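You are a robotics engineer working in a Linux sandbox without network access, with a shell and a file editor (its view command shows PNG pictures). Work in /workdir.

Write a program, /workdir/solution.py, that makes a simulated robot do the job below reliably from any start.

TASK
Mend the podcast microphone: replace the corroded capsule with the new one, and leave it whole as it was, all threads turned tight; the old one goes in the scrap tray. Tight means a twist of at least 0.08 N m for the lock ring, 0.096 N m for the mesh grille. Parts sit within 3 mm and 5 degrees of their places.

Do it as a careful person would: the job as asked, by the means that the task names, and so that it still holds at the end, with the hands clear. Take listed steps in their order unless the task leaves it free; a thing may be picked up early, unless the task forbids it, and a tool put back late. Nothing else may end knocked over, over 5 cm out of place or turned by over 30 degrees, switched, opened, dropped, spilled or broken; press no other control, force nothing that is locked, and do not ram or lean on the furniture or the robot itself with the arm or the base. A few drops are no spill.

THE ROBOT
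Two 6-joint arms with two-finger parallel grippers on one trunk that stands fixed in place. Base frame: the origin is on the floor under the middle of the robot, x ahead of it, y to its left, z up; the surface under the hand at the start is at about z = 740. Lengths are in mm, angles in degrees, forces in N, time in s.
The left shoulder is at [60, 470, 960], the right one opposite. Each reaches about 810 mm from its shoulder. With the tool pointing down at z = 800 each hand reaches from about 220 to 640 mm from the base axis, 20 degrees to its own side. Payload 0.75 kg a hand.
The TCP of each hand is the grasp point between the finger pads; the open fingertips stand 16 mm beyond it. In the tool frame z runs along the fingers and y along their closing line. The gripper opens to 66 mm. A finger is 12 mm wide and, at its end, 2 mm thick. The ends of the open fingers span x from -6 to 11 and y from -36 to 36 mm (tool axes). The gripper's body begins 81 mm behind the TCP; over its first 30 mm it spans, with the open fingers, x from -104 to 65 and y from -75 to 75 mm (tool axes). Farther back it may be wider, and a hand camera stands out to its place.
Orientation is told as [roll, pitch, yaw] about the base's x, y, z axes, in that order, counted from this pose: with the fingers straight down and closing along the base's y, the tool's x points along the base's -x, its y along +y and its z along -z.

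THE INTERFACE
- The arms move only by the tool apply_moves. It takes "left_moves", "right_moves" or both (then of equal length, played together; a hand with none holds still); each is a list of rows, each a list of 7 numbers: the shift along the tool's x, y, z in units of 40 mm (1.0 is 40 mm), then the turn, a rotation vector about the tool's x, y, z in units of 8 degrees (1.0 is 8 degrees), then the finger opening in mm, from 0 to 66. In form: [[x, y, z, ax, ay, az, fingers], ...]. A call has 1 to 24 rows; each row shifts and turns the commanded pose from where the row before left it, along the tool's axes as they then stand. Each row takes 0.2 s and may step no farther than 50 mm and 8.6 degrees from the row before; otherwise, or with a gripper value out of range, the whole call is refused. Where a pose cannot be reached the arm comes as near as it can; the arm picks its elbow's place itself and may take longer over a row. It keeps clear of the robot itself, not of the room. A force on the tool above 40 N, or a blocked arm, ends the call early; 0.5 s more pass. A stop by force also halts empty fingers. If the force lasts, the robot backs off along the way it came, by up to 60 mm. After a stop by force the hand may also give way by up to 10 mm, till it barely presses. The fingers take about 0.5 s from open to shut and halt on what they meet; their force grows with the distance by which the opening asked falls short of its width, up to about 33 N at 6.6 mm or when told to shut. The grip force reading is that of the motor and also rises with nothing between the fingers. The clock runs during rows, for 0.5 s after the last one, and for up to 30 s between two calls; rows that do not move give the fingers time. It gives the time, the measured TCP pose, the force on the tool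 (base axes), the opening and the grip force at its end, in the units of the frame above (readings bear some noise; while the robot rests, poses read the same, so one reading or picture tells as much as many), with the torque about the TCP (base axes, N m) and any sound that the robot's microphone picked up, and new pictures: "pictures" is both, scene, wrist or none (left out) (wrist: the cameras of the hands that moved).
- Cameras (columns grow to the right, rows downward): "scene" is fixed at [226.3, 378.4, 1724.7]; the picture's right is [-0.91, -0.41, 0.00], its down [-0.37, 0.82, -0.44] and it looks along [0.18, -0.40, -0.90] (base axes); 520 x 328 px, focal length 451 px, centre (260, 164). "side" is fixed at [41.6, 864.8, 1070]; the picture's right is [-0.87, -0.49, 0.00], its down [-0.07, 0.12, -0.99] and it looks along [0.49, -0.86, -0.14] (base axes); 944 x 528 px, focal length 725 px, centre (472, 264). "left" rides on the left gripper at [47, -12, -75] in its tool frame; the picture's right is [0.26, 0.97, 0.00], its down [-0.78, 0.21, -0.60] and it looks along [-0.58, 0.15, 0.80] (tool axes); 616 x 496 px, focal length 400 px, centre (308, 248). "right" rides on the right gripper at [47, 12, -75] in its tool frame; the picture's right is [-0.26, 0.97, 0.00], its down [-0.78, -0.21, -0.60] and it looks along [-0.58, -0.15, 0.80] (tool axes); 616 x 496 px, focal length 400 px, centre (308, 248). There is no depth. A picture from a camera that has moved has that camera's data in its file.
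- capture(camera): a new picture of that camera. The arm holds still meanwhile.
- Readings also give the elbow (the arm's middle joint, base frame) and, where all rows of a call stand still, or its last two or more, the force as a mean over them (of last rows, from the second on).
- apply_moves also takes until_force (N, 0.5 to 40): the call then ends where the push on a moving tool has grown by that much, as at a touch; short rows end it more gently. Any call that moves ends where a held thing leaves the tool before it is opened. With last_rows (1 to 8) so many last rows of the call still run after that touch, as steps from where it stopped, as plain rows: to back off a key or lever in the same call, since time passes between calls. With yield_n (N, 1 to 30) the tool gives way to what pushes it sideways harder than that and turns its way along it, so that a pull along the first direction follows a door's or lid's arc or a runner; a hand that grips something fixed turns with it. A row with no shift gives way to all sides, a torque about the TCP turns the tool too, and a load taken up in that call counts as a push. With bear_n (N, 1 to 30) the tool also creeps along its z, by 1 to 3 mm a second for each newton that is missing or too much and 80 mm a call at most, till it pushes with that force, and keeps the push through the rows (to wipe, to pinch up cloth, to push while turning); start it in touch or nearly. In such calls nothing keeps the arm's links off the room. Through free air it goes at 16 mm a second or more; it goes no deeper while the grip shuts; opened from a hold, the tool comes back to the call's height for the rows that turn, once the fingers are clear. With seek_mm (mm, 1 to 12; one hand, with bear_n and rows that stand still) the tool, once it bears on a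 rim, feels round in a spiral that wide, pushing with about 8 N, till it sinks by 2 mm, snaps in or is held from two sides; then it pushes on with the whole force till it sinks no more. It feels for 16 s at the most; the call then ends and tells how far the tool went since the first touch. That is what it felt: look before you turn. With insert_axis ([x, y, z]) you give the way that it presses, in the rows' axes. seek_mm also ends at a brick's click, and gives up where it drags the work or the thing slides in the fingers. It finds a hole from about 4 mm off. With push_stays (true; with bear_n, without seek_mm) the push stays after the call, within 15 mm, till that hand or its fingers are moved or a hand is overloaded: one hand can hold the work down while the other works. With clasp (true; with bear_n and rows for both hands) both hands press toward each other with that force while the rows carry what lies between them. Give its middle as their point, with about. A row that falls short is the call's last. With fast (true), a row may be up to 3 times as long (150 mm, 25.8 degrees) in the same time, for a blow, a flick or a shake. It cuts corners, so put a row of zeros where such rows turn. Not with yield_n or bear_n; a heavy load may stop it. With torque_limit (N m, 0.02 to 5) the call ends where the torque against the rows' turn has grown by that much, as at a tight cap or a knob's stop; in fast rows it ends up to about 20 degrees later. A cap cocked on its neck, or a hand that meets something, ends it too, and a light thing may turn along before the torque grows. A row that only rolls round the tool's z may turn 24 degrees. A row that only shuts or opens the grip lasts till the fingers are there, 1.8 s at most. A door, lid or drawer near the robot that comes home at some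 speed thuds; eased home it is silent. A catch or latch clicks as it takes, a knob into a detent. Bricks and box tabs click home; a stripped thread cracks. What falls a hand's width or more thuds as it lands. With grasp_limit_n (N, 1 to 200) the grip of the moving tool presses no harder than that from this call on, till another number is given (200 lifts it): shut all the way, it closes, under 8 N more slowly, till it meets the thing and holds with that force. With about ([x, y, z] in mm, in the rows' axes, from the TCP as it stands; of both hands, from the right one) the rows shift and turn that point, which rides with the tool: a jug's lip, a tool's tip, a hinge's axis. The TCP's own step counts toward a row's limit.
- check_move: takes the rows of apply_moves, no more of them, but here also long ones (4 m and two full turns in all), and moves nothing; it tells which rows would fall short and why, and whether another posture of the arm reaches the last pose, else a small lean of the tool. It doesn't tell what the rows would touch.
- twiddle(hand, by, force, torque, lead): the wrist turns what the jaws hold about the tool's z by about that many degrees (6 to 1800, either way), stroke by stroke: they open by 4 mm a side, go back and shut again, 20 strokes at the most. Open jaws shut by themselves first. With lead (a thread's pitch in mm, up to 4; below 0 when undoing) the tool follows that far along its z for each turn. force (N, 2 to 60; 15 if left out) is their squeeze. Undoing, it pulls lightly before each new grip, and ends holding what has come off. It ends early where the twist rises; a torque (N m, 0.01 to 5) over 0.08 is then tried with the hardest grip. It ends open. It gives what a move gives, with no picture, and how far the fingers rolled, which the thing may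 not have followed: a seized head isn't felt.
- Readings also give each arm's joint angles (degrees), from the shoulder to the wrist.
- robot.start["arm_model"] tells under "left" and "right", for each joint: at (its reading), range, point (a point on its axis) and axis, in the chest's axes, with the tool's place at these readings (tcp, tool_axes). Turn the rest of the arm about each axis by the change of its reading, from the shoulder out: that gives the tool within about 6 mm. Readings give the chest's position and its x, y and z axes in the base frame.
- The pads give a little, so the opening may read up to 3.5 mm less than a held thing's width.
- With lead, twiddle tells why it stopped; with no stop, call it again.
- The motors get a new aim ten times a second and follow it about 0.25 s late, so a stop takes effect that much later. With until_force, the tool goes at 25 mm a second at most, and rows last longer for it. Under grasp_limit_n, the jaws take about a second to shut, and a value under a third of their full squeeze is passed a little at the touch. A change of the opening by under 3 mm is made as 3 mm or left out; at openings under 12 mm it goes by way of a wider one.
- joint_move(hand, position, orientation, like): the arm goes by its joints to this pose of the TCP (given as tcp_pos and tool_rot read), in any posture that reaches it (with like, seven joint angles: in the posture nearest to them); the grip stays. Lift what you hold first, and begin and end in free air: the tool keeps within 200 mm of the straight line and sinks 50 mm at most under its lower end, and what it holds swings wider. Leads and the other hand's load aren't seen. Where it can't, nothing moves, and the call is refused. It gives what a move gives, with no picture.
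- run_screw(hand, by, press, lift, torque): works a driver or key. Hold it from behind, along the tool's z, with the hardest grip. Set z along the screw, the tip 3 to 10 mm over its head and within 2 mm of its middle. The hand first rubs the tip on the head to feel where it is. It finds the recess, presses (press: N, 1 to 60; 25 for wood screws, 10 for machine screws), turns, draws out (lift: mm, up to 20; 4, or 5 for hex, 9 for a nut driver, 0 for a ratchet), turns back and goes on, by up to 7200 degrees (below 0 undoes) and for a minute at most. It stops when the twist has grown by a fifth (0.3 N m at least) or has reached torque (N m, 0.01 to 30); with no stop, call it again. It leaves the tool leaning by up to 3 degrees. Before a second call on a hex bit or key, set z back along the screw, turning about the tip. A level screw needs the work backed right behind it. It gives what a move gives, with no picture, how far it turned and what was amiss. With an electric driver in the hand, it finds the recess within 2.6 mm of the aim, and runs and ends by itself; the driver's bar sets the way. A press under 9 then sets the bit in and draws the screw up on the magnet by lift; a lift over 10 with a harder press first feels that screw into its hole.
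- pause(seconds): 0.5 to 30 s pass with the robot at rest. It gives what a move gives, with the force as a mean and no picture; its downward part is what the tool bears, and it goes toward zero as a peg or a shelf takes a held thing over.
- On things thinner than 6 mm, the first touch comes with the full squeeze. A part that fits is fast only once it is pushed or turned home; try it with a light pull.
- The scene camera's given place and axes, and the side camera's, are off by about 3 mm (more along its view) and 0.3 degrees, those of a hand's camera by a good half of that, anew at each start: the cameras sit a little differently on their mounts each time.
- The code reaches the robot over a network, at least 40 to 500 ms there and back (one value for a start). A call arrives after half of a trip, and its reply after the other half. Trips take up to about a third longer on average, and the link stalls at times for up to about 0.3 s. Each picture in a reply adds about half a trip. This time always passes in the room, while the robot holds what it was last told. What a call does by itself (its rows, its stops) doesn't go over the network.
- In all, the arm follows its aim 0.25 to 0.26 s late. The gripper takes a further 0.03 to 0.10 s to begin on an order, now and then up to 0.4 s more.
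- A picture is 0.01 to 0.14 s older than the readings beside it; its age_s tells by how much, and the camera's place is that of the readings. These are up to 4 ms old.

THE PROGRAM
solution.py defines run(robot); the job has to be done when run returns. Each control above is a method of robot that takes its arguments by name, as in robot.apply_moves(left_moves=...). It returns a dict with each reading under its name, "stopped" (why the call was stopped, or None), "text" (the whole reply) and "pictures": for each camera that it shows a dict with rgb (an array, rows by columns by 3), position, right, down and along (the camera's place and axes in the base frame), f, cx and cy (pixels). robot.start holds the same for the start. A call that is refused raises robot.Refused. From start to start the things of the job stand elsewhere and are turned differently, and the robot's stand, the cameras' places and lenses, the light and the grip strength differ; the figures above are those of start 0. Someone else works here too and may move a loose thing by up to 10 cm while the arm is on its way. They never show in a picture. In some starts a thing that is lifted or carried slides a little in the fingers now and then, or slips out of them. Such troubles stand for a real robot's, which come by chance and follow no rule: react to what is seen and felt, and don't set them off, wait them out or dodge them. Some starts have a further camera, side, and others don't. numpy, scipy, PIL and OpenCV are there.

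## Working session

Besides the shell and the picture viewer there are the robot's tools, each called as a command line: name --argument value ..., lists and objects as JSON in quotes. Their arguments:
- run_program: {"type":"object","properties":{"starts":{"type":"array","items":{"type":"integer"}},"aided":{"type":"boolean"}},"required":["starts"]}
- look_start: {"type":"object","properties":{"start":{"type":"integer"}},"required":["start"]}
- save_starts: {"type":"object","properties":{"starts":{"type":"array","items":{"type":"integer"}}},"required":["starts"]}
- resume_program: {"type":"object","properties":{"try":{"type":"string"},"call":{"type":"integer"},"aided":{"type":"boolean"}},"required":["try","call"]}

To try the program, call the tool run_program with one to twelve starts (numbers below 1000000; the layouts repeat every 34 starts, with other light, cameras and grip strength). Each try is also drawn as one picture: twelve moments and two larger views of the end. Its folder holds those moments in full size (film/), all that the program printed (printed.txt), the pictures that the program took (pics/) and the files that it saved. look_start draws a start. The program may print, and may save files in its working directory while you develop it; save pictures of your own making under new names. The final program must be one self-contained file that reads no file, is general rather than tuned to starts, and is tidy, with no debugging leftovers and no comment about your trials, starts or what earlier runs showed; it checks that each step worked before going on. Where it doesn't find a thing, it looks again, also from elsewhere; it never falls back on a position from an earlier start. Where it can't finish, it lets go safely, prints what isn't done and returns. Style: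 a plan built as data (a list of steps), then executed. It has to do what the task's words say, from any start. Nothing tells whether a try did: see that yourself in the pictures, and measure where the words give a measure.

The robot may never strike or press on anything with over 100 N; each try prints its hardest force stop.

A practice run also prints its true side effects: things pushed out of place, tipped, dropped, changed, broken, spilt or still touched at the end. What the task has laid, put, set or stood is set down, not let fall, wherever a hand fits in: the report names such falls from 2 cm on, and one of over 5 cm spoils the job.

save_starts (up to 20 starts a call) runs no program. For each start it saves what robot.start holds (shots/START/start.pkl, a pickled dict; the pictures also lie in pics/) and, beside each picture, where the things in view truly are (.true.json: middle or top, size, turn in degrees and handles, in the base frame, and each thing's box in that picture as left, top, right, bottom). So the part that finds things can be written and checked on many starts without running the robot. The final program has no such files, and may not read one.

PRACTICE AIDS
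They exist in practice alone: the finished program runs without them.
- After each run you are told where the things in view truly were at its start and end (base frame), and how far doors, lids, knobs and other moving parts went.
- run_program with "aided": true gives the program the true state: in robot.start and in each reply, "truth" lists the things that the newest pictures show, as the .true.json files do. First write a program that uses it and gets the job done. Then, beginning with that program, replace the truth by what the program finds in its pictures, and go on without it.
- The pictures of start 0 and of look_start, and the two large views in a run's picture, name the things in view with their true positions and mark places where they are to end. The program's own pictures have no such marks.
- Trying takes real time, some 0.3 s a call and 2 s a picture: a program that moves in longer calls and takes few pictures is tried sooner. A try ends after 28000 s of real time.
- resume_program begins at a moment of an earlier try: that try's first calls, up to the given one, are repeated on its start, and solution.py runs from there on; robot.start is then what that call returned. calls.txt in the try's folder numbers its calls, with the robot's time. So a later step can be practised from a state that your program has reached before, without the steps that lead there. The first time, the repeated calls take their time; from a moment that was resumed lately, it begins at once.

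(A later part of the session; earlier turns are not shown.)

```bash
cd /workdir && cat src/30_vision.py src/33_marks.py
```

```text
# ---------------------------------------------------------------- vision

ROUND = np.array([[np.cos(a), np.sin(a), 0.0] for a in np.linspace(0, 2 * np.pi, 120, endpoint=False)])
# A finger in the tool's axes, y counted from its inner face: its corners, and three edges that show.
FINGER = np.array([[x, y, z] for z, xs, ys in ((15.6, (-1.6, 8), (0, 3)), (-46, (-14.6, 21), (0, 27)))
                   for x in xs for y in ys])
PAD = np.array([3.0, 0.0, 8.0])
FINGER_EDGES = np.array([[[-11.22, 0, -30], [-1.58, 0, 15.55]],
                         [[-1.58, 0, 15.55], [7.97, 0, 15.49]],
                         [[7.97, 2.88, 15.49], [14.43, 15.01, -15]]])


class View:
    """A picture with its camera's place, and a mask of what is not hidden by the hand."""

    def __init__(self, picture):
        self.centre = np.array(picture["position"], float)
        self.axes = np.array([picture["right"], picture["down"], picture["along"]], float)
        self.f, self.middle = picture["f"], np.array([picture["cx"], picture["cy"]]) - 0.5
        self.rgb = np.asarray(picture["rgb"], np.uint8)
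        self.tone = cv2.GaussianBlur(np.sqrt(self.rgb.astype(np.float32) + 8) * 16, (0, 0), 0.7)
        self.free = np.zeros(self.rgb.shape[:2], np.uint8)
        self.free[2:-2, 2:-2] = 1

    def project(self, points):
        local = (points - self.centre) @ self.axes.T
        return local[..., :2] / np.maximum(local[..., 2:], 5) * self.f + self.middle

    def unsquashed(self, centre, direction, share):
        """The view in which a thing that is squashed to a share of its width counts as round."""
        view, squash = copy.copy(self), np.eye(3) + (share - 1) * np.outer(direction, direction)
        view.centre, view.axes = centre + np.linalg.solve(squash, self.centre - centre), self.axes @ squash
        return view

    def pick(self, image, pixels):
        index = np.round(pixels).astype(int)
        return image[index[..., 1].clip(0, image.shape[0] - 1), index[..., 0].clip(0, image.shape[1] - 1)]

    def sees(self, pixels):
        return self.pick(self.free, pixels) > 0

    def cover(self, points, margin=0):
        """Mask of the pixels that the convex hull of the points covers."""
        mask = np.zeros_like(self.free)
        hull = cv2.convexHull(self.project(points).round().astype(np.int32))
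        cv2.fillConvexPoly(mask, hull, 1)
        if margin:
            cv2.polylines(mask, [hull], True, int(margin > 0), 2 * abs(margin))
        return mask > 0

    def inside(self, profile, match):
        return self.cover(lathe(profile, match.origin, match.axis))

    def hide(self, points, margin):
        self.free[self.cover(points, margin)] = 0

    def nearest_edges(self, tone, pixels, normals, reach):
        """For each outline pixel, the distance to the best edge along its normal and that edge's weight."""
        steps = np.arange(-reach - 1, reach + 1.25, 0.5)
        grid = pixels[:, None] + steps[None, :, None] * normals[:, None]
        tangents = (normals[:, ::-1] * [1, -1])[:, None]
        strip = sum(cv2.remap(tone, (grid + k * tangents).astype(np.float32), None, cv2.INTER_LINEAR,
                              borderMode=cv2.BORDER_REPLICATE) for k in (-1.2, 0, 1.2)) / 3
        slope = norm(strip[:, 2:] - strip[:, :-2]) * self.sees(grid[:, 1:-1])
        before, here, after, steps = slope[:, :-2], slope[:, 1:-1], slope[:, 2:], steps[2:-2]
        peaks = here * ((here >= before) & (here > after)) * np.exp(-0.5 * (steps / reach) ** 2)
        best = np.arange(len(pixels)), peaks.argmax(1)
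        before, here, after = before[best], here[best] * (peaks[best] > 0), after[best]
        between = ((after - before) / np.maximum(2 * here - before - after, 1e-3)).clip(-1, 1)
        return steps[best[1]] + 0.25 * between, (here / 8).clip(0, 1) ** 2


def disc(radius):
    return cv2.getStructuringElement(cv2.MORPH_ELLIPSE, (2 * int(round(radius)) + 1,) * 2)


def lathe(profile, origin=0.0, axis=UP):
    """Points on the circles (radius, height) around an axis."""
    return origin + np.concatenate([ROUND * r + UP * z for r, z in profile]) @ swing(UP, axis).T


def along_curve(points, pixels, gap, keep=None):
    """Points gap pixels apart on a closed curve, with their outward normals in the picture."""
    steps = np.roll(pixels, -1, 0) - pixels
    lengths = norm(steps) + 1e-9
    ends = np.r_[0, np.cumsum(lengths)]
    at = np.linspace(0, ends[-1], int(min(ends[-1] / gap, 400)) + 1, endpoint=False)
    i = np.searchsorted(ends, at, "right") - 1
    share = ((at - ends[i]) / lengths[i])[:, None]
    found = points[i] * (1 - share) + np.roll(points, -1, 0)[i] * share
    normals = steps[i][:, ::-1] * [1, -1] / lengths[i, None]
    normals *= np.sign((normals * (pixels[i] - pixels.mean(0))).sum())
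    return (found, normals) if keep is None else (found[keep[i]], normals[keep[i]])


def outline(view, shape, origin, axis, gap):
    """The visible edges of a shape: points in its own frame, and their normals in the picture.

    A shape lists convex turned pieces from the bottom up. Each has a profile and creases
    (radius, height, face), which lie on its side (0), its top (1) or its bottom (-1).
    """
    frame = swing(UP, axis)
    eye = frame.T @ (view.centre - origin)
    points, normals, covers = [], [], []
    for profile, creases in sorted(shape, key=lambda piece: max(piece[0][0][1] - eye[2], eye[2] - piece[0][-1][1])):
        ring = lathe(profile)
        pixels = view.project(origin + ring @ frame.T)
        hull = cv2.convexHull(pixels.astype(np.float32), returnPoints=False)[:, 0]
        rim = pixels[hull]
        sides = unit((np.roll(rim, -1, 0) - rim)[:, ::-1] * [1, -1])
        sides *= np.sign((sides * (rim - rim.mean(0))).sum())
        own = sides, (sides * rim).sum(1)
        curves = [along_curve(ring[hull], rim, gap)]
        for r, z, face in creases:
            circle = ROUND * r + UP * z
            facing = np.full(len(ROUND), face * (eye[2] - z) > 0) if face else ROUND @ eye >= r
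            curves.append(along_curve(circle, view.project(origin + circle @ frame.T), gap, facing))
        for is_crease, (curve, across) in enumerate(curves):
            pixels = view.project(origin + curve @ frame.T)
            shown = np.ones(len(curve), bool)
            for other, offsets in covers:
                shown &= (pixels @ other.T - offsets).max(1) > 1.5
            if is_crease:
                shown &= (pixels @ own[0].T - own[1]).max(1) < -2
            points.append(curve[shown])
            normals.append(across[shown])
        covers.append(own)
    return np.concatenate(points), np.concatenate(normals)


def robust_step(slopes, gaps, strength, reach, change, spread):
    """The step of some unknowns that closes most gaps to the edges, and how uncertain they remain."""
    step = np.zeros(len(spread))
    for width in (1, 0.8, 0.6, 0.4, 0.3, 0.3):
        weights = strength / (1 + ((gaps - slopes @ step) / (reach * width)) ** 2) ** 2 / 4
        normal = slopes.T @ (slopes * weights[:, None]) + np.diag(spread ** -2)
        step = np.linalg.solve(normal, slopes.T @ (weights * gaps) - change / spread ** 2)
    return step, np.sqrt(np.diag(np.linalg.inv(normal)))


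class Match:
    """Lays a shape's outline on a picture's edges, shifting it and tilting it about a pivot.

    spread is how far the guess may be off: three shifts and two tilts, in the axes of frame.
    score is the share of the outline that ends on an edge. A meshed thing is full of edges,
    so there only those count fully that have a smooth surface outside them.
    """

    def __init__(self, view, shape, origin, axis, pivot, spread, meshed=False, frame=np.eye(3)):
        self.view, self.shape, self.spread = view, shape, np.array(spread, float)
        self.guess, self.frame = (origin, axis, pivot), frame
        self.tone, self.meshed = view.tone, meshed
        if meshed:
            top = origin + axis * shape[-1][0][-1][1]
            self.tone = cv2.morphologyEx(view.tone, cv2.MORPH_OPEN, disc(1.3 * view.f / norm(top - view.centre)))
        self.score, self.change, self.doubt = 0.0, np.zeros(5), self.spread
        self.dev = None  # DEV
        for change in [*self.candidates(6 if meshed else 4), np.zeros(5)]:
            score, change, doubt = self.refine(change)
            score *= np.interp(abs(change / self.spread).max(), (4, 6), (1, 0))
            if score > self.score:
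                self.score, self.change, self.doubt = score, change, doubt
                self.dev = self.last  # DEV
        self.origin, self.axis = self.pose(self.change)

    @property
    def share_seen(self):
        return self.view.sees(self.edges(self.change, 5.0)[0]).mean()

    def pose(self, change):
        origin, axis, pivot = self.guess
        tilt = turned(self.frame[:, :2] @ change[3:])
        return pivot + tilt @ (origin - pivot) + self.frame @ change[:3], tilt @ axis

    def edges(self, change, gap):
        """The outline's pixels and normals, and how the pixels move with the five unknowns."""
        origin, axis = self.pose(change)
        points, normals = outline(self.view, self.shape, origin, axis, gap)
        points = origin + points @ swing(UP, axis).T
        arms = points - self.guess[2] - self.frame @ change[:3]
        pixels = self.view.project(points)
        moves = [*self.frame.T, *(np.radians(np.cross(about, arms)) for about in self.frame.T[:2])]
        return pixels, normals, np.stack([(self.view.project(points + m / 100) - pixels) * 100 for m in moves], -1)

    def candidates(self, count):
        """A few distinct poses that fit roughly, found by a random search on blurred edge maps."""
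        view = self.view
        pixels, normals, motion = self.edges(np.zeros(5), 5.0)
        gx, gy = cv2.Sobel(self.tone, -1, 1, 0) / 8, cv2.Sobel(self.tone, -1, 0, 1) / 8
        xx, xy, yy = (gx * gx).sum(2), (gx * gy).sum(2), (gy * gy).sum(2)
        maps = []
        for c, s in ROUND[:60:6, :2].astype(np.float32):
            across = np.maximum(c * c * xx + 2 * c * s * xy + s * s * yy, 0)
            edge = ((np.sqrt(across) - 1.5 * np.sqrt(abs(xx + yy - across)) - 2) / 10).clip(0, 1) * view.free
            maps.append(np.where(view.free, cv2.GaussianBlur(cv2.dilate(edge, np.ones((3, 3))), (0, 0), 2), 0.2))
        maps = np.array(maps)
        way = np.round(np.arctan2(normals[:, 1], normals[:, 0]) / np.pi * len(maps)).astype(int) % len(maps)
        busy = cv2.GaussianBlur(((np.sqrt(xx + yy) - 3) / 8).clip(0, 1), (0, 0), 1.5)

        def best_first(changes):
            index = (pixels + (changes @ motion.reshape(-1, 5).T).reshape(len(changes), -1, 2)).round().astype(int)
            hits = maps[way, index[..., 1].clip(0, maps.shape[1] - 1), index[..., 0].clip(0, maps.shape[2] - 1)]
            if self.meshed:
                hits = hits * (1 - 0.7 * view.pick(busy, index + 7 * normals))
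            return changes[np.argsort(0.003 * ((changes / self.spread) ** 2).sum(1) - hits.mean(1))]

        random = np.random.default_rng(0)
        changes = np.r_[np.zeros((1, 5)), random.normal(size=(4000, 5)) * self.spread * 1.2]
        for scale in (0.3, 0.12):
            changes = best_first(changes)[:40]
            changes = np.r_[changes, np.repeat(changes, 30, 0) + random.normal(size=(1200, 5)) * self.spread * scale]
        changes, slopes = best_first(changes), (motion * normals[:, :, None]).sum(1)
        while count and len(changes):
            yield changes[0]
            changes, count = changes[abs((changes - changes[0]) @ slopes.T).mean(1) > 3], count - 1

    def refine(self, change):
        change, scores = np.array(change), []
        for reach in (8, 5, 3, 2, 2):
            pixels, normals, motion = self.edges(change, 3.0)
            shown = self.view.sees(pixels)
            if shown.sum() < 12:
                return 0.0, change, self.spread
            pixels, normals, slopes = pixels[shown], normals[shown], (motion * normals[:, :, None]).sum(1)[shown]
            gaps, strength = self.view.nearest_edges(self.tone if reach > 2 else self.view.tone, pixels, normals, reach)
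            step, doubt = robust_step(slopes, gaps, strength, reach, change, self.spread)
            change += step
            good = strength * (abs(gaps - slopes @ step) < reach / 2)
            if self.meshed:
                good = good * (1 - 0.6 * self.view.nearest_edges(self.view.tone, pixels + 6 * normals, normals, 2)[1])
            scores.append(good.mean())
        self.last = dict(U=pixels, N=normals, e=gaps - slopes @ step, good=good, w=strength)  # DEV
        return (scores[2] + scores[4]) / 2, change, doubt


CELL = 2.0
GRID = np.stack(np.meshgrid(np.arange(120, 760, CELL), np.arange(-340, 480, CELL), [TABLE_Z], indexing="ij"), -1)[:, :, 0]


def hues(view):
    """Log brightness, yellow against blue, and red against green."""
    r, g, b = np.log(cv2.GaussianBlur(view.rgb.astype(np.float32), (0, 0), 0.8) + 10).transpose(2, 0, 1)
    return (r + g + b) / 3, (r + g) / 2 - b, r - g


def ramp(values, none, full):
    return ((values - none) / (full - none)).clip(0, 1)


def blue_marks(view):
    return ramp(hues(view)[1], -0.4, -1.1)


def red_marks(view):
    _, yellow, red = hues(view)
    return ramp(red - 0.5 * yellow, 0.25, 0.6)


def yellow_marks(view):
    """Yellower than the wood."""
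    light, yellow, red = hues(view)
    wood = min(np.percentile(yellow[light >= np.median(light)], 75), 0.45)
    return ramp(yellow - wood, 0.15, 0.33) * ramp(red, 0.6, 0.45)


def dark_marks(view):
    light, yellow, _ = hues(view)
    return ramp(light - np.percentile(light[view.free > 0], 70), -0.3, -0.7) * ramp(abs(yellow), 0.5, 0.3)


def speckle_marks(view):
    """Fine contrast in all directions, as on mesh and small metal parts."""
    return ramp(np.sqrt(cv2.cornerMinEigenVal(view.tone.mean(2), 5).clip(0)), 1.0, 5.0)


def cell(plan, place):
    return plan[tuple(((place - GRID[0, 0])[..., :2] / CELL).round().astype(int).clip(0, np.array(plan.shape) - 1).T)]


def depth(plan):
    """How far each cell lies inside an area."""
    return cv2.distanceTransform(plan.astype(np.uint8), cv2.DIST_L2, 5) * CELL


def blurred(plan, mm):
    return cv2.GaussianBlur(plan.astype(np.float32), (0, 0), mm / CELL)


def spots(view, marks):
    """Places on the table where a thing's marks stand out from their surroundings, with their strengths."""
    marks, height, size = marks
    pixels = view.project(GRID + UP * height)
    shown = view.sees(pixels)
    plan = view.pick(marks(view), pixels) * shown
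    response = blurred(plan, size) - 1.5 * blurred(plan, 2.5 * size) / (blurred(shown, 2.5 * size) + 0.05)
    peaks = (response == cv2.dilate(response, disc(2 * size / CELL))) & (response > 0.04) & shown
    return [(GRID[peaks][i], response[peaks][i]) for i in np.argsort(-response[peaks])]


def bare_table(view, sample):
    """Which cells of the grid show the bare table top, whose colour most cells of the sample have."""
    pixels = view.project(GRID)
    light, yellow, red = (view.pick(hue, pixels) for hue in hues(view))
    sample = sample & view.sees(pixels)
    if sample.sum() < 500:
        return np.zeros_like(sample)
    sample &= light > np.percentile(light[sample], 75) - 0.5
    light, yellow, red = (hue - np.median(hue[sample]) for hue in (light, yellow, red))
    glare = view.pick(view.rgb[..., 0], pixels) > 245
    bare = view.sees(pixels) & (light > -0.9) & (abs(yellow - 0.05) < 0.19 + 0.08 * glare) & (abs(red) < 0.12 + 0.08 * glare)
    bare &= view.pick(speckle_marks(view), pixels) < 0.15
    _, patches = cv2.connectedComponents(cv2.morphologyEx(bare.astype(np.uint8), cv2.MORPH_OPEN, disc(8 / CELL)))
    return (patches > 0) & (np.bincount(patches.ravel())[patches] * CELL ** 2 > 5000)
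```

```bash
cd /workdir && cat src/35_shapes.py src/40_hand.py
```

```text
# ---------------------------------------------------------------- the things

BODY = [([(54, 1.2), (54, 9), (52.5, 10.5)], []), ([(20.5, 16.2), (20.5, 95)], [])]
THREAD = [([(17.5, 95), (17.5, 103)], [(17.5, 103, 0)])]
NECK = [([(13, 103), (13, 113)], [(13, 113, 0), (9.25, 113, 1)])]
STEM, FLANGE, HEAD = [(7, 0), (7.9, 1), (7.9, 8.5)], [(12.55, 8.5), (12.55, 11)], [(10, 11), (10, 29.5), (9, 30.6)]
OLD_CAPSULE = [(STEM, []), (FLANGE, []), (HEAD, [])]
NEW_CAPSULE = [(STEM, [(7, 0, 0)]), (FLANGE, [(12.55, 8.5, 0)]), (HEAD, [(10, 29.5, 0), (8.05, 30.6, 1)])]
RING = [([(16.3, 0), (16.3, 13.5)], [(16.3, 13.5, 0), (10.25, 13.5, 0)])]
COLLAR = [(20.4, 0), (20.4, 15.2)]
GRILLE = [([(20.4, 0), (20.4, 51.5), (18.6, 56.2), (15.5, 58)], [(20.4, 15.2, 0), (17.8, 0, -1)])]
FOAM = [([(25.7, 0), (27.5, 3), (27.5, 46), (26.6, 50.5), (24.1, 54.3), (20.3, 56.9), (15.8, 57.8)], [])]


def raised(shape, by):
    return [([(r, z + by) for r, z in profile], [(r, z + by, face) for r, z, face in creases])
            for profile, creases in shape]


class Part:
    """A round part. Its place is the point of the ground under its middle.

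    marks names what shows it in a picture, at which height and over what radius. seat is the height
    of its foot on the microphone, and rise how far it stands above that. waist is how far from its foot
    the pads grip it; width and squeeze belong to that grip. tight is its thread's least twist.
    """
    droop, grip_period, least_score, meshed, soft = 0.0, 180, 0.5, False, False

    def __init__(self, name, shape, marks, seat, waist, width, squeeze, tight=None):
        self.name, self.shape, self.marks = name, shape, marks
        self.seat, self.waist, self.width, self.squeeze, self.tight = seat, waist, width, squeeze, tight
        self.place, self.axis, self.rise = None, UP, 0.0
        self.fallen, self.dropped, self.misses, self.catches, self.balks = False, False, [], 0, 0

    @property
    def height(self):
        return self.shape[-1][0][-1][1]

    @property
    def profile(self):
        return [(0, 0)] + [point for profile, _ in self.shape for point in profile]

    @property
    def upright(self):
        return self.axis[2] > 0.5

    @property
    def capsized(self):
        """Whether it has to be righted."""
        return not self.upright and self.shape is not OLD_CAPSULE

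    @property
    def pad_height(self):
        return max((self.foot(self.axis) + self.axis * self.waist)[2], 10)

    @property
    def headroom(self):
        """How far above their grip the open fingers clear it."""
        return lathe(self.profile, self.foot(self.axis), self.axis)[:, 2].max() - self.pad_height + 20

    def attitudes(self):
        """The axes with which it may be found."""
        if self.fallen:
            return [self.resting(axis) for axis in (UP, -UP, *ROUND[::10])]
        return [self.axis] if self.upright and not self.dropped else [self.axis, self.resting(-self.axis)]

    def resting(self, axis):
        """The nearest axis with which it can rest on level ground."""
        return UP * np.sign(axis[2]) if abs(axis[2]) > 0.7 else unit(unit(flat(axis)) - UP * self.droop)

    def foot(self, axis):
        """From its place to its foot, when it rests with that axis."""
        return -flat(axis) * self.height / 2 - UP * lathe(self.profile, axis=axis)[:, 2].min()

    def target(self):
        """The point of the ground under its waist."""
        return self.place + flat(self.axis) * (self.waist - self.height / 2)

    def seen_as(self, match):
        leans = self.dropped and angle(match.axis, self.resting(match.axis)) > 9
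        self.axis = match.axis if leans else self.resting(match.axis)
        self.place = match.origin + (match.axis - self.axis) * self.height - self.foot(self.axis)

    def likeness(self, view, match):
        """By how much a match is better than it has to be, going by its outline, its ends and its colour."""
        return match.score - self.least_score + min(self.end_credit(view, match), 0.05) + self.colour_credit(view, match)

    def end_credit(self, view, match):
        """What speaks for a match having the part the right way round, besides its outline."""
        return 0.0

    def colour_credit(self, view, match):
        marks = self.marks[0](view) * view.free
        return np.interp(marks[view.inside(self.profile, match)].mean(), (0.05, 0.25), (-0.5, 0.05))

    def fills(self, opening, closing_line):
        width = self.height - 1 if abs(closing_line @ self.axis) > 0.7 else self.width
        return opening > width - 6 if self.soft else abs(opening - width) < 2.5

    def opening(self, closing_line):
        """An opening with which the fingers pass it."""
        points = lathe(self.profile, -self.axis * self.waist, self.axis)
        return min(66.0, 2 * abs(points @ closing_line).max() + 15)

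    def askew(self, tool, tilt):
        """By how much a tool is turned wrong to grip it where it lies. Only to be righted does it need one way round."""
        if abs(self.axis[2]) > 0.5:
            return 0.0
        off = angle(flat(self.axis), flat(tool @ turned([0, tilt + 90, 0]) @ -UP))
        period = 360 if tilt < 0 else self.grip_period
        return abs((off + period / 2) % period - period / 2) + 12 * (45 < off < 135)

    def tip(self, tilt=0.0, inset=PAD[0]):
        """Its target and the vertical, in the axes of a tool that grips it with that tilt."""
        up = turned([0, tilt, 0]) @ -UP
        return np.array([[inset, 0, PAD[2]] - up * self.pad_height, up])

    def distance(self, points):
        """How far the points stay from it."""
        points = points - self.place - self.foot(self.axis)
        along, across = points @ self.axis, norm(np.cross(points, self.axis))
        return np.min([np.maximum(across - max(profile)[0], np.maximum(along - profile[-1][1], -along - 5))
                       for profile, _ in self.shape], 0)


class Cap(Part):
    """It is open at its foot, where it shows black."""

    def end_credit(self, view, match):
        light = hues(view)[0]
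        for height, sign in ((0, -1), (self.height, 1)):
            end = view.inside([(15, height)], match) & (view.free > 0)
            if sign * unit(view.centre - match.origin - match.axis * height) @ match.axis > 0.3 and end.any():
                shade = np.percentile(light[view.free > 0], 70) - light[end].mean()
                return sign * np.interp(shade, (0.9, 1.5), (0.15, -0.15))
        return 0.0


class Foam(Cap):
    """It squashes in the fingers."""
    soft = True


class Grille(Cap):
    """Its collar is plain, the rest is mesh."""
    least_score, meshed = 0.4, True

    def end_credit(self, view, match):
        return super().end_credit(view, match) or self.collar_credit(view, match)

    def collar_credit(self, view, match):
        whole, mesh = view.inside(self.profile, match) & (view.free > 0), ~view.inside(COLLAR, match)
        speckle = cv2.morphologyEx(speckle_marks(view), cv2.MORPH_CLOSE, disc(2.5 * view.f / norm(view.centre - match.origin)))
        return 0.3 * ((2 * mesh - 1) * (ramp(speckle, 0, 0.3) - 0.5))[whole].sum() / max(whole.sum(), 1)


class Ring(Part):
    """Its narrow hole is at its top."""

    def end_credit(self, view, match):
        red, hole = red_marks(view), view.inside([(10.25, self.height)], match)
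        lip = view.inside([(14, self.height)], match) & ~hole
        end_on = abs(unit(view.centre - match.origin) @ match.axis) > 0.7
        return 0.4 * (red[lip].mean() - red[hole].mean() - 0.6) if end_on and lip.any() and hole.any() else 0.0


class Capsule(Part):
    """Lying, it slopes from its flange down to its top, and can also be gripped end to end."""
    droop, grip_period = 0.14, 90

    def __init__(self, name, shape):
        super().__init__(name, shape, (speckle_marks, 25, 6.5), seat=104, waist=23, width=19, squeeze=15)

    def colour_credit(self, view, match):
        """The corroded capsule is dark, with brown and green blotches; the new one is grey with a golden top."""
        light, yellow, red = hues(view)
        rust, facing = red - yellow / 2, unit(view.centre - match.origin) @ match.axis
        body, top = view.inside(HEAD, match), view.inside([(6.5, self.height)], match)
        side = view.inside(self.profile, match) & ~(view.inside([(11, self.height)], match) & (facing > 0))
        if not (side.any() and (body & ~top).any()) or abs(rust[body].mean()) > 0.22:
            return -1.0
        gold = ramp(yellow[top].mean() - yellow[body & ~top].mean(), 0, 0.25) if top.any() and facing > 0.35 else 0.5
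        blotched = ramp(rust[side].std(), 0.03, 0.06)
        dark = ramp(np.median(light[body]) - np.percentile(light[view.free > 0], 70), -0.35, -0.55)
        if self.shape is OLD_CAPSULE:
            return 0.3 * blotched + 0.2 * dark - 0.55 - 0.1 * (gold > 0.9)
        return 0.2 * gold - 0.15 - 0.5 * blotched * max(dark, 1 - gold)


class Microphone(Part):
    """The body with whatever parts are on it. Its home is where somebody else last stood it."""

    def __init__(self, parts):
        super().__init__("microphone", BODY, None, seat=0, waist=84, width=40, squeeze=30)
        self.parts, self.home = parts, None
        self.rebuild()

    @property
    def column(self):
        return [point for profile, _ in self.shape[1:] for point in profile]

    def seen_as(self, match):
        before = self.place
        super().seen_as(match)
        if before is None or norm(flat(self.place - before)) > 20:
            self.home = self.place

    def add(self, part, rise):
        self.parts += [] if part in self.parts else [part]
        part.place, part.axis, part.rise, part.fallen, part.dropped = None, UP, rise, False, False
        self.rebuild()

    def remove(self, part):
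        self.parts.remove(part)
        self.rebuild()

    def colour_credit(self, view, match):
        return 0.0

    def rebuild(self):
        shapes = [raised(part.shape[-2:], part.seat + part.rise) for part in self.parts]
        if len(shapes) > 2:
            self.shape = BODY + sum(shapes[2:], [])
        elif len(shapes) == 2:
            (_, (head, creases)), ring = shapes
            self.shape = BODY + THREAD + ring + [([(head[0][0], ring[0][0][1][1])] + head[1:], creases)]
        else:
            self.shape = BODY + THREAD + NECK + sum(shapes, [])
        self.meshed, self.least_score = (True, Grille.least_score) if len(shapes) == 3 else (False, Part.least_score)
        self.marks = (blue_marks, 136, 18) if len(shapes) == 4 else (dark_marks, 10, 35)


class Tray:
    """The yellow scrap tray."""
    name, size, height, floor = "scrap tray", np.array([112.0, 82.0]), 26.0, 4.0

    def __init__(self):
        self.place, self.axes = None, np.eye(3)

    def outside(self, points):
        """How far the points lie outside its walls, seen from above."""
        return (abs((points - self.place) @ self.axes)[..., :2] - self.size / 2).max(-1)

    def distance(self, points):
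        return np.maximum(abs(self.outside(points) + 1) - 1, points[..., 2] - TABLE_Z - self.height)

    def spot(self, view):
        """Lays its rectangle on the yellow in a picture. What is hidden or black counts neither for nor against it."""
        pixels = view.project(GRID + UP * 0.6 * self.height)
        yellow = view.pick(yellow_marks(view), pixels)
        votes = ((2 * yellow - 1) * view.sees(pixels) * (1 - view.pick(dark_marks(view), pixels))).astype(np.float32)
        patch, fits = GRID[:71, :71] - GRID[35, 35], []
        for axes in [turned(UP * yaw) for yaw in range(0, 180, 6)]:
            inside = (abs(patch @ axes)[..., :2] < self.size / 2).all(-1)
            share = blurred(cv2.filter2D(votes, -1, inside / inside.sum()), 4)
            fits.append((share.max(), GRID.reshape(-1, 3)[share.argmax()], axes))
        share, place, axes = max(fits, key=lambda fit: fit[0])
        log("  tray", place, turn_of(axes), float(share))  # DEV
        if share > 0.5:
            self.place, self.axes = place, axes
        return share > 0.5


# ---------------------------------------------------------------- hands

class Hand(Arm):
    """An arm with its camera and the part that it holds. grain is that part's axis, in the tool's axes."""

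    def __init__(self, robot, name):
        super().__init__(robot, name)
        view = View(robot.capture(camera=name)["pictures"][name])
        self.lens = view.axes @ self.axes
        self.told_mount = self.mount = self.axes.T @ (view.centre - self.p)
        self.mounts = []
        self.lean_doubt = 3.0
        self.wide = self.opening
        self.held, self.grain, self.lost, self.parked = None, None, None, False

    @property
    def tool(self):
        return self.axes @ self.error(self.q[5])

    @property
    def tilt(self):
        return np.degrees(np.arctan2(-self.tip[1, 0], -self.tip[1, 2]))

    def picture(self):
        view = View(self.robot.capture(camera=self.name)["pictures"][self.name])
        if self.width > 65 and len(self.mounts) < 5:
            self.find_mount(view)
        view.centre, view.axes = self.p + self.tool @ self.mount, self.lens @ self.tool.T
        return view

    def mask(self, view):
        """Hides the fingers and what they hold."""
        for side in (-1, 1):
            view.hide(self.p + (FINGER + [0, self.width / 2, 0]) * [1, side, 1] @ self.tool.T, 5)
        if self.held:
            view.hide(lathe(self.held.profile, *self.tip_pose(self.q)[:2]), 5)
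        return view

    def find_mount(self, view):
        """Learns where the camera sits on the hand from the edges of the open fingers."""
        ends = np.concatenate([(FINGER_EDGES + [0, 33, 0]) * [1, side, 1] for side in (-1, 1)])
        ways = np.repeat(ends[:, 1] - ends[:, 0], 14, 0)
        points = np.repeat(ends[:, 0], 14, 0) + ways * np.tile(np.linspace(0.12, 0.88, 14), len(ends))[:, None]
        view.centre, view.axes = self.told_mount.copy(), self.lens
        for reach in (18, 12, 8, 5, 3, 2):
            pixels = view.project(points)
            normals = unit(view.project(points + ways / 10) - pixels)[:, ::-1] * [1, -1]
            gaps, strength = view.nearest_edges(view.tone, pixels, normals, reach)
            slopes = np.stack([((view.project(points - e / 100) - pixels) * normals).sum(1) * 100 for e in np.eye(3)], 1)
            step, _ = robust_step(slopes, gaps, strength, reach, view.centre - self.told_mount, np.full(3, 2.0))
            view.centre += step
        if (strength * (abs(gaps - slopes @ step) < 1)).mean() > 0.5:
            self.mounts.append(view.centre)
            self.mount = np.median(self.mounts, 0)

    def fit(self, view, thing, guess, spread, may_lean=False):
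        """The best match of a thing near a guessed place, in any attitude that it may have."""
        def match(axis):
            foot = guess + thing.foot(axis)
            pivot, freedom, frame = foot + axis * thing.height / 2, (spread, spread, 3, 7, 7), np.eye(3)
            if abs(axis[2]) < 0.5:
                freedom, frame = (3, spread, spread, 12, 3), np.c_[UP, unit(np.cross(UP, axis)), unit(flat(axis))]
            elif not may_lean:
                pivot, freedom = self.p, (spread, spread, 3, self.lean_doubt, self.lean_doubt)
            return Match(view, thing.shape, foot, axis, pivot, freedom, thing.meshed, frame)

        return max(map(match, thing.attitudes()), key=lambda match: match.score + thing.end_credit(view, match))

    def sight(self, thing, spread, view=None):
        """Corrects a thing's place from a picture. A tall thing, being upright, also corrects the skew."""
        view = view or self.mask(self.picture())
        match = self.fit(view, thing, thing.place, spread)
        if match.score < thing.least_score + 0.1:
            match = max(match, self.fit(view, thing, thing.place, spread + 7), key=lambda match: match.score)
        seen(self, view, thing, match)  # DEV
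        if match.score < thing.least_score * (0.72 if thing.dropped else 1):
            return False
        thing.seen_as(match)
        if thing.height > 100 and match.doubt[3:].max() < 0.28 * self.lean_doubt and not self.held:
            fix = swing(match.axis, UP)
            thing.place = self.p + fix @ (match.origin - self.p)
            self.correct(fix)
            self.lean_doubt = 0.7
        return True

    def correct(self, fix):
        """Notes that the hand is truly turned by fix, in the base's axes, from what was thought."""
        wrist = self.chain.forward(np.r_[self.q[:5], 0])[1]
        self.skew = wrist.T @ fix @ wrist @ self.skew

    def close_on(self, part, target, squeeze):
        """Shuts the fingers on a part that is between them. Tells whether they hold it."""
        opening = self.opening
        self.grip(part.width if part.soft else 0.0, squeeze)
        show(self, "grip " + part.name)  # DEV
        if not part.fills(self.width, self.tool[:, 1]):
            self.grip(opening)
            return False
        self.wide = min(opening, self.width + 20)
        point, axis = np.array([target - self.p, UP]) @ self.tool * [1, 0, 1]
        self.held, self.tip, self.grain = part, np.array([point, unit(axis)]), part.axis @ self.tool
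        return True

    def let_go(self):
        """Takes the load off the fingers and opens them."""
        self.held = None
        self.relax()
        self.grip(self.wide)

    def send(self, orders, **options):
        ran = super().send(orders, **options)
        if self.held and self.width < self.held.width / 2:
            self.lose()
        if self.held and self.held.soft and not ran:
            self.check_hold(self.picture())
        return ran

    def lose(self):
        self.held, self.lost = None, self.held
        raise Trouble("the %s has slipped from the fingers" % self.lost.name)

    def check_hold(self, view):
        """Measures how the held part sits between the fingers, where it may have slid or swung."""
        part, pad, (foot, axis, _) = self.held, self.p + self.tool @ PAD, self.tip_pose(self.q)
        if not part.upright:
            return
        if part.soft:
            if part.marks[0](view)[view.cover(lathe([(12, 0)], pad, self.tool[:, 2]))].mean() < 0.3:
                self.lose()
            view = view.unsquashed(self.p, self.tool[:, 1], (self.width + 1) / (2 * max(part.profile)[0]))
        best = Match(view, part.shape, foot, axis, pad, (2, 0.5, 3, 0.5, 2), part.meshed, self.tool)
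        if best.score < (0.52 if part.meshed else 0.72):
            swings = [turned(self.tool[:, 1] * by) for by in range(-24, 25, 8)]
            slid = max((Match(view, part.shape, pad + turn @ (foot - pad) - UP * drop, turn @ axis, pad,
                              (3, 0.5, 4, 0.5, 4), part.meshed, self.tool) for turn in swings for drop in (0, 8)),
                       key=lambda match: match.score)
            best = slid if slid.score > best.score + 0.08 else best
        seen(self, view, part, best, True)  # DEV
        if best.score > 0.4:
            if angle(axis, best.axis) > 4 or norm(foot - best.origin) > 4: show(self, "ODD slid %.1f deg %.1f mm" % (angle(axis, best.axis), norm(foot - best.origin)), part.name)  # DEV
            self.tip = np.array([best.origin - self.p, best.axis]) @ self.tool
            if (pad - best.origin) @ best.axis > part.height + 10 - 16 * part.soft:
                self.lose()
```

```bash
cd /workdir && cat src/50_bench.py
```

```text
# ---------------------------------------------------------------- the bench

def block(*sides):
    """Points that fill a box."""
    return np.stack(np.meshgrid(*(np.linspace(a, b, int((b - a) / 18) + 2) for a, b in sides)), -1).reshape(-1, 3)


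HOUSING = np.r_[block((-25, 25), (-78, 78), (-200, -72)), block((25, 65), (-35, 35), (-110, -76)),
                block((-112, -25), (-28, 28), (-150, -95))]
SPINS = range(168, -169, -12)
TILTS = range(0, 36, 5)
RIGHTING_TILT = -40
HANDY_REACH = 545.0


class Bench:
    """Knows where things stand, finds them again and takes the hands to them."""

    def __init__(self, robot):
        self.robot = robot
        self.left, self.right = self.hands = Hand(robot, "left"), Hand(robot, "right")
        self.foam = Foam("foam windscreen", FOAM, (blue_marks, 29, 18), seat=107, waist=33, width=50, squeeze=12)
        self.grille = Grille("mesh grille", GRILLE, (speckle_marks, 40, 14), seat=95, waist=27, width=40, squeeze=18, tight=0.096)
        self.ring = Ring("lock ring", RING, (red_marks, 8, 12), seat=105, waist=10, width=32, squeeze=15, tight=0.08)
        self.old = Capsule("corroded capsule", OLD_CAPSULE)
        self.new = Capsule("new capsule", NEW_CAPSULE)
        self.mic = Microphone([self.old, self.ring, self.grille, self.foam])
        self.tray = Tray()
        self.idle_twists, self.first_scene, self.changed = [], None, []
        self.bare, self.clutter = np.zeros(GRID.shape[:2], bool), np.zeros(GRID.shape[:2])

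    def standing(self, *but):
        things = self.mic, self.tray, self.foam, self.grille, self.ring, self.old, self.new
        return [thing for thing in things if thing.place is not None and thing not in but]

    def rivals(self, thing):
        """The standing things that may be taken for it."""
        return [other for other in self.standing(thing, self.tray) if other is self.mic or other.marks[0] is thing.marks[0]]

    def scene(self):
        return View(self.robot.capture(camera="scene")["pictures"]["scene"])

    # -------- the table

    def note_bare(self, view):
        """Adds to the map of the bare table. Unknown things count as the higher the farther they reach from it."""
        self.bare |= bare_table(view, self.bare | (abs(norm(GRID - self.mic.place) - 110) < 40))
        known = self.table()
        unknown = ~known & np.maximum.accumulate(known)
        self.clutter = np.minimum(12 * unknown + 1.4 * depth(unknown), 170)

    def table(self):
        """The cells that are bare or have things of the job on them."""
        known = self.bare | np.any([thing.distance(GRID) < 12 for thing in self.standing()], 0)
        return known if self.tray.place is None else known | (self.tray.outside(GRID) < 0)

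    def ground(self, place):
        """The point under a place on the table, the tray's floor or the microphone's base."""
        on_base = self.mic.distance(flat(place) + UP * TABLE_Z) < 0
        return flat(place) + UP * (TABLE_Z + 10 * on_base + self.tray.floor * (self.tray.outside(place) < 0))

    def room(self, *but):
        """For each cell, how far it is from anything that stands on the table, and from its edge."""
        room = np.minimum(depth(self.table()), self.tray.outside(GRID))
        return np.min([room] + [thing.distance(GRID) - 8 for thing in self.standing(*but)], 0)

    def berth(self):
        """Where the microphone is worked on: where it stands, or the nearest free place within handy reach."""
        mic, shoulder = self.mic, self.left.chain.shoulder
        if norm(flat(mic.place - shoulder)) < HANDY_REACH + 12:
            return mic.place
        way, beyond = norm(GRID - mic.place), norm(flat(GRID - shoulder)) - HANDY_REACH
        cost = way + 12 * (way - 38).clip(0) + 9 * beyond.clip(0) + 20 * (beyond - 7).clip(0) + 3 * (70 - self.room(mic)).clip(0)
        return mic.place + flat(GRID.reshape(-1, 3)[cost.argmin()] - mic.place)

    def free_spot(self, hand, taker):
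        """The handiest bare spot where one hand can put the part that it holds and the taker can pick it up.

        A capsized part is also given the direction in which it is to lie, so that it can be righted.
        """
        part, berth = hand.held, self.berth()
        room = np.minimum(self.room(), np.minimum(norm(GRID - berth), norm(GRID - self.mic.place)) - 90)
        reaches = np.array([norm(flat(GRID - each.chain.shoulder)) for each in (hand, taker)])
        from_edge = np.maximum.accumulate(self.bare).cumsum(0) * CELL
        cost = (norm(GRID - berth) + 3 * (abs(reaches - 420) - 100).clip(0).max(0)
                + 8 * (55 - room).clip(0) + 2 * (110 - from_edge).clip(0))
        cost[(room < max(part.profile)[0] + 6) | (reaches.max(0) > 700)] = np.inf
        options, tilts = [], [RIGHTING_TILT] if part.capsized and hand.tilt < 45 else TILTS
        while cost.min() < np.inf and not any(option[0] < 0.1 for option in options):
            spot = GRID.reshape(-1, 3)[cost.argmin()]
            outward = spot - taker.chain.shoulder
            for by in (0, 45, -45, 150, -150) if part.capsized else (0,):
                part.axis = part.resting(unit(flat(turned(UP * by) @ outward))) if part.capsized else part.axis
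                taking = self.best_grip([taker], part, [spot], tilts)
                options.append((max(self.stance(hand, part, spot)[0], taking[0]), spot, part.axis))
            cost[norm(GRID - spot) < 25 + min(len(options), 25)] = np.inf
        cramp, spot, part.axis = min(options, key=lambda option: option[0], default=(np.inf, None, part.axis))
        log("spot", spot, part.axis, "cramp %.2f" % cramp, len(options))  # DEV
        if cramp > 3:
            raise Failure("there is no room for the %s" % part.name)
        return spot

    # -------- getting about

    def above(self, place):
        """The point over a place at which a tip clears everything on the table."""
        return np.r_[place[:2], max(place[2], TABLE_Z + self.mic.height + 14)]

    def rise(self, hand):
        """Draws the hand straight up, as far as it reaches, till it is clear."""
        place, lean, _ = hand.tip_pose(hand.goal)
        lowest = place[2] if hand.held else hand.p[2] - 18
        lift = self.above(flat(place))[2] - lowest
        path = [hand.posture(place + UP * z, hand.goal[5], lean, hand.goal) for z in np.arange(lift, 0, -15)[::-1]]
        path = [q for q in path if q is not None]
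        if lift > 3 and path and not hand.follow(path, ease=False):
            raise Trouble("the %s hand was stopped on its way up" % hand.name)

    def travel(self, hand, place, spin=0.0, tip=None):
        """Takes a tip to a place by way of free air, with the other hand out of the way."""
        for other in self.hands:
            if other is not hand:
                self.park(other)
        if tip is None and norm(place - hand.at) < 15:
            hand.move(place, pace=8)
        else:
            self.fly(hand, place, spin, hand.tip if tip is None else tip)

    def fly(self, hand, place, spin, tip):
        self.rise(hand)
        held_tip, hand.tip, hand.parked = hand.tip, tip, False
        hand.opening = hand.opening if hand.held else 66.0
        try:
            if not hand.move(self.above(place), place, spin=spin, pace=28):
                raise Trouble("the %s hand was stopped on its way" % hand.name)
        finally:
            hand.tip = held_tip if hand.held else tip

    def park(self, hand):
        if not hand.parked:
            self.fly(hand, hand.chain.shoulder * [1, 1.25, 0] + [230, 0, TABLE_Z + 270], 0.0, BARE_TIP)
            hand.parked = True

    def stance(self, hand, part, place, tilt=None):
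        """How cramped a hand is at best with a part at a place (0 not at all, over 1 too much), and its spin for that.

        The part is gripped with the given tilt, or else as it is held now.
        """
        held = tilt is None
        tip, best = hand.tip if held else part.tip(tilt), (np.inf, 0.0)
        turn_matters = part.capsized or part.place is not None and norm(place - part.place) < 15
        others = [thing for thing in self.standing(part) if thing is not self.mic or norm(flat(thing.place - place)) > 15]
        for spin in sorted(SPINS, key=lambda spin: abs(abs(spin) - 36 * (len(part.misses) % 5))):
            high = hand.posture(self.above(place), spin, tip=tip)
            q = None if high is None else hand.posture(place, spin, near=high, tip=tip)
            if q is None:
                continue
            tcp, axes, _ = hand.chain.forward(q)
            axes = axes @ hand.error(spin)
            half = np.array([0, hand.wide if held else part.opening(axes[:, 1]), 0]) / 2
            finger = np.r_[np.linspace(FINGER[:4], FINGER[4:], 7).reshape(-1, 3) + half, np.linspace(PAD, PAD + half, 15)]
            housing, fingers = tcp + HOUSING @ axes.T, tcp + np.r_[finger, finger * [1, -1, 1]] @ axes.T
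            to_trunk = np.max([housing[:, 0] - 145, abs(housing[:, 1]) - 320, housing[:, 2] - 940], 0).min()
            buried = max((TABLE_Z + cell(self.clutter, points) - points[:, 2]).max() for points in (housing, fingers))
            askew = angle(flat(axes @ hand.grain), flat(part.axis)) if held else part.askew(axes, tilt)
            cramp = max(0, (35 - min(q[2], high[2] + 3)) / 9, (26 - min(q[4], high[4])) / 9, (abs(q[3]) - 65) / 25,
                        (q[4] - 114) / 7, (q[1] - 62.5) / 3, (25 - to_trunk) / 15, 0.7 * buried / (abs(buried) + 10),
                        turn_matters * (askew - 7) / 20,
                        *((14 - thing.distance(housing).min()) / 10 for thing in others),
                        *((6 - thing.distance(fingers).min()) / 6 for thing in others))
            if cramp < best[0] - 0.05:
                best = cramp, float(spin)
            if cramp == 0:
                return 0, float(spin)
        return best

    def best_grip(self, hands, part, places, tilts=TILTS):
        """The least cramped way to carry a part between the places: cramp, hand and tilt."""
        best = np.inf, None, None
        for tilt in tilts:
            for hand in hands:
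                cramp = max(self.stance(hand, part, place, tilt)[0] for place in places)
                if cramp == 0:
                    return 0, hand, tilt
                if cramp < best[0] - 0.05:
                    best = cramp, hand, tilt
        return best

    def overlook(self, hand, place, least_tilt=0, spin=0.0, distance=370.0):
        """A wide picture of a place from above."""
        aim = hand.mount + distance * unit(hand.lens[2] - 0.2 * hand.lens[1])
        for tilt in range(least_tilt, 46, 5):
            axis = turned([0, tilt, 0]) @ -UP
            q = hand.posture(place, spin, tip=np.array([aim, axis]))
            if q is not None:
                tip = np.array([PAD, axis])
                station = self.above(hand.chain.forward(q, PAD)[0] - UP * 35) + UP * 35
                station[2] = max(station[2], TABLE_Z + 200)
                if hand.posture(station, spin, tip=tip) is not None:
                    self.travel(hand, station, spin, tip)
                    break
        return hand.mask(hand.picture())

    # -------- finding things

    def lookouts(self, near):
        """Places all over the table, the nearest first."""
        places = GRID[70:240:75, 70::75].reshape(-1, 3)
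        if self.bare.any():
            places = places[cell(blurred(self.table(), 60), places) > 0.1]
        return places[np.argsort(norm(places - (places.mean(0) if near is None else near)))]

    def changes(self, thing):
        """Places where the scene camera shows something new since the survey, the plainest first."""
        if self.first_scene is None:
            return
        for hand in self.hands:
            self.park(hand)
        view = self.scene()
        for other in self.rivals(thing):
            view.hide(lathe(other.profile, other.place + other.foot(other.axis), other.axis), 2)
        change = view.tone - self.first_scene.tone
        change = ramp(norm(change - np.median(change, (0, 1))), 12, 50) * view.free
        self.changed = [place for place, strength in spots(view, (lambda _: change, 12, 1.3 * thing.marks[2]))
                        if strength > 0.07 and cell(blurred(self.table(), 25), place) > 0.1]
        log("  changes", *["%s" % p[:2] for p in self.changed[:9]], len(self.changed))  # DEV
        yield from sorted(self.changed[:8], key=lambda place: any(other.distance(place) < 0 for other in self.standing(thing)))

    def look_for(self, hand, thing, place, **how):
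        """A picture from above, in which the microphone's column cannot be taken for a part."""
        view = self.overlook(hand, place, **how)
        if thing is not self.mic:
            view.hide(lathe(self.mic.column, self.mic.place), 6)
        return view

    def likeness(self, view, thing, match):
        """A match counts for less where another thing stands, where nothing has changed, and after misses there."""
        if match.score < 0.3 or match.share_seen < 0.5:
            return -1.0
        middle = match.origin + match.axis * thing.height / 2
        doubt = 0.08 * sum(norm(flat(middle - miss)) < 25 for miss in thing.misses)
        if thing is not self.mic:
            doubt += 0.25 * any(other.distance(middle) < 4 for other in self.rivals(thing))
            if thing.fallen and self.tray.outside(middle) > 20:
                doubt += 0.15 * all(norm(flat(middle - place)) > 30 for place in self.changed)
        return thing.likeness(view, match) - doubt

    def match(self, hand, view, thing, guess, spread):
        """The best match near a guessed place. A dropped thing may lean on what stands there."""
        match = hand.fit(view, thing, guess, spread)
        if thing.dropped and cell(self.room(thing), guess) < 30:
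            leaning = hand.fit(view, thing, guess, spread, may_lean=True)
            return leaning if leaning.score > match.score + 0.06 else match
        return match

    def sightings(self, hand, view, thing, hint):
        """Matches of a thing anywhere on the table in a hand's picture, the likeliest first."""
        guesses = [place for place, _ in spots(view, thing.marks)]
        if thing is not self.mic:
            self.note_bare(view)
            around = blurred(self.table(), 25)
            guesses = [self.ground(place) for place in guesses if cell(around, place) > 0.3
                       and all(other.distance(place + UP * 18) > 6 for other in self.rivals(thing))]
        matches = [self.match(hand, view, thing, place, 2 + 0.3 * thing.marks[2]) for place in guesses[:4]]
        matches += [] if hint is None else [self.match(hand, view, thing, self.ground(hint), 10)]
        for match in matches:  # DEV
            seen(hand, view, thing, match, rate=self.likeness(view, thing, match))  # DEV
        rated = sorted(((self.likeness(view, thing, match), match) for match in matches), key=lambda pair: -pair[0])
        return [match for likeness, match in rated if likeness > -0.08]

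    def confirm(self, hand, thing, match, spin, least):
        """Makes sure of a sighting from right over it."""
        place = match.origin - thing.foot(thing.resting(match.axis))
        view = self.look_for(hand, thing, place, spin=spin, distance=300)
        match = self.match(hand, view, thing, place if thing is self.mic else self.ground(place), 8)
        seen(hand, view, thing, match, rate=self.likeness(view, thing, match))  # DEV
        if self.likeness(view, thing, match) < least:
            return False
        thing.seen_as(match)
        thing.fallen &= abs(thing.axis[2]) > 0.5
        return True

    def search(self, hand, thing):
        """Looks for a thing around its last place, where the scene has changed, and all over the table.

        Then it does so again from other sides and with the other hand, growing less exacting.
        """
        def places():
            if last is not None and not thing.fallen:
                yield last, None
            if thing is not self.mic:
                yield from ((place, place) for place in self.changes(thing))
            yield from ((place, None) for place in self.lookouts(self.mic.place if last is None else last))

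        last, other = thing.place, self.left if hand is self.right else self.right
        for hand, spin, least in ((hand, 0, 0.05), (hand, 50, 0.02), (other, 0, 0.0), (hand, -50, -0.04)):
            thing.fallen |= thing is not self.mic and (spin != 0 and last is not None or not thing.upright)
            for place, hint in places():
                view = self.look_for(hand, thing, place, spin=spin)
                if any(self.confirm(hand, thing, match, spin, least) for match in self.sightings(hand, view, thing, hint)):
                    return
        raise Failure("the %s is nowhere to be seen" % thing.name)

    def find_tray(self, hand):
        """Looks for the tray from the hand, from the scene camera, and then from all over the table."""
        def views():
            if self.tray.place is not None:
                yield self.overlook(hand, self.tray.place)
            self.park(hand)
            yield self.scene()
            yield from (self.overlook(hand, place) for place in self.lookouts(self.tray.place))

        if not any(self.tray.spot(view) for view in views()):
            raise Failure("the scrap tray is nowhere to be seen")

    def align(self, hand):
        """Learns how the hand is truly turned, by a slanting look at the microphone from afar."""
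        view = self.overlook(hand, self.mic.place + UP * 40, least_tilt=15)
        sighted = copy.copy(self.mic)
        if hand.sight(sighted, 15, view):
            seen_at, known_at = flat(sighted.place - hand.p), flat(self.mic.place - hand.p)
            if angle(seen_at, known_at) < 9 and abs(norm(seen_at) - norm(known_at)) < 15:
                hand.correct(swing(seen_at, known_at))
        log("align", hand.name, turn_of(hand.skew), hand.mount, len(hand.mounts))  # DEV
```

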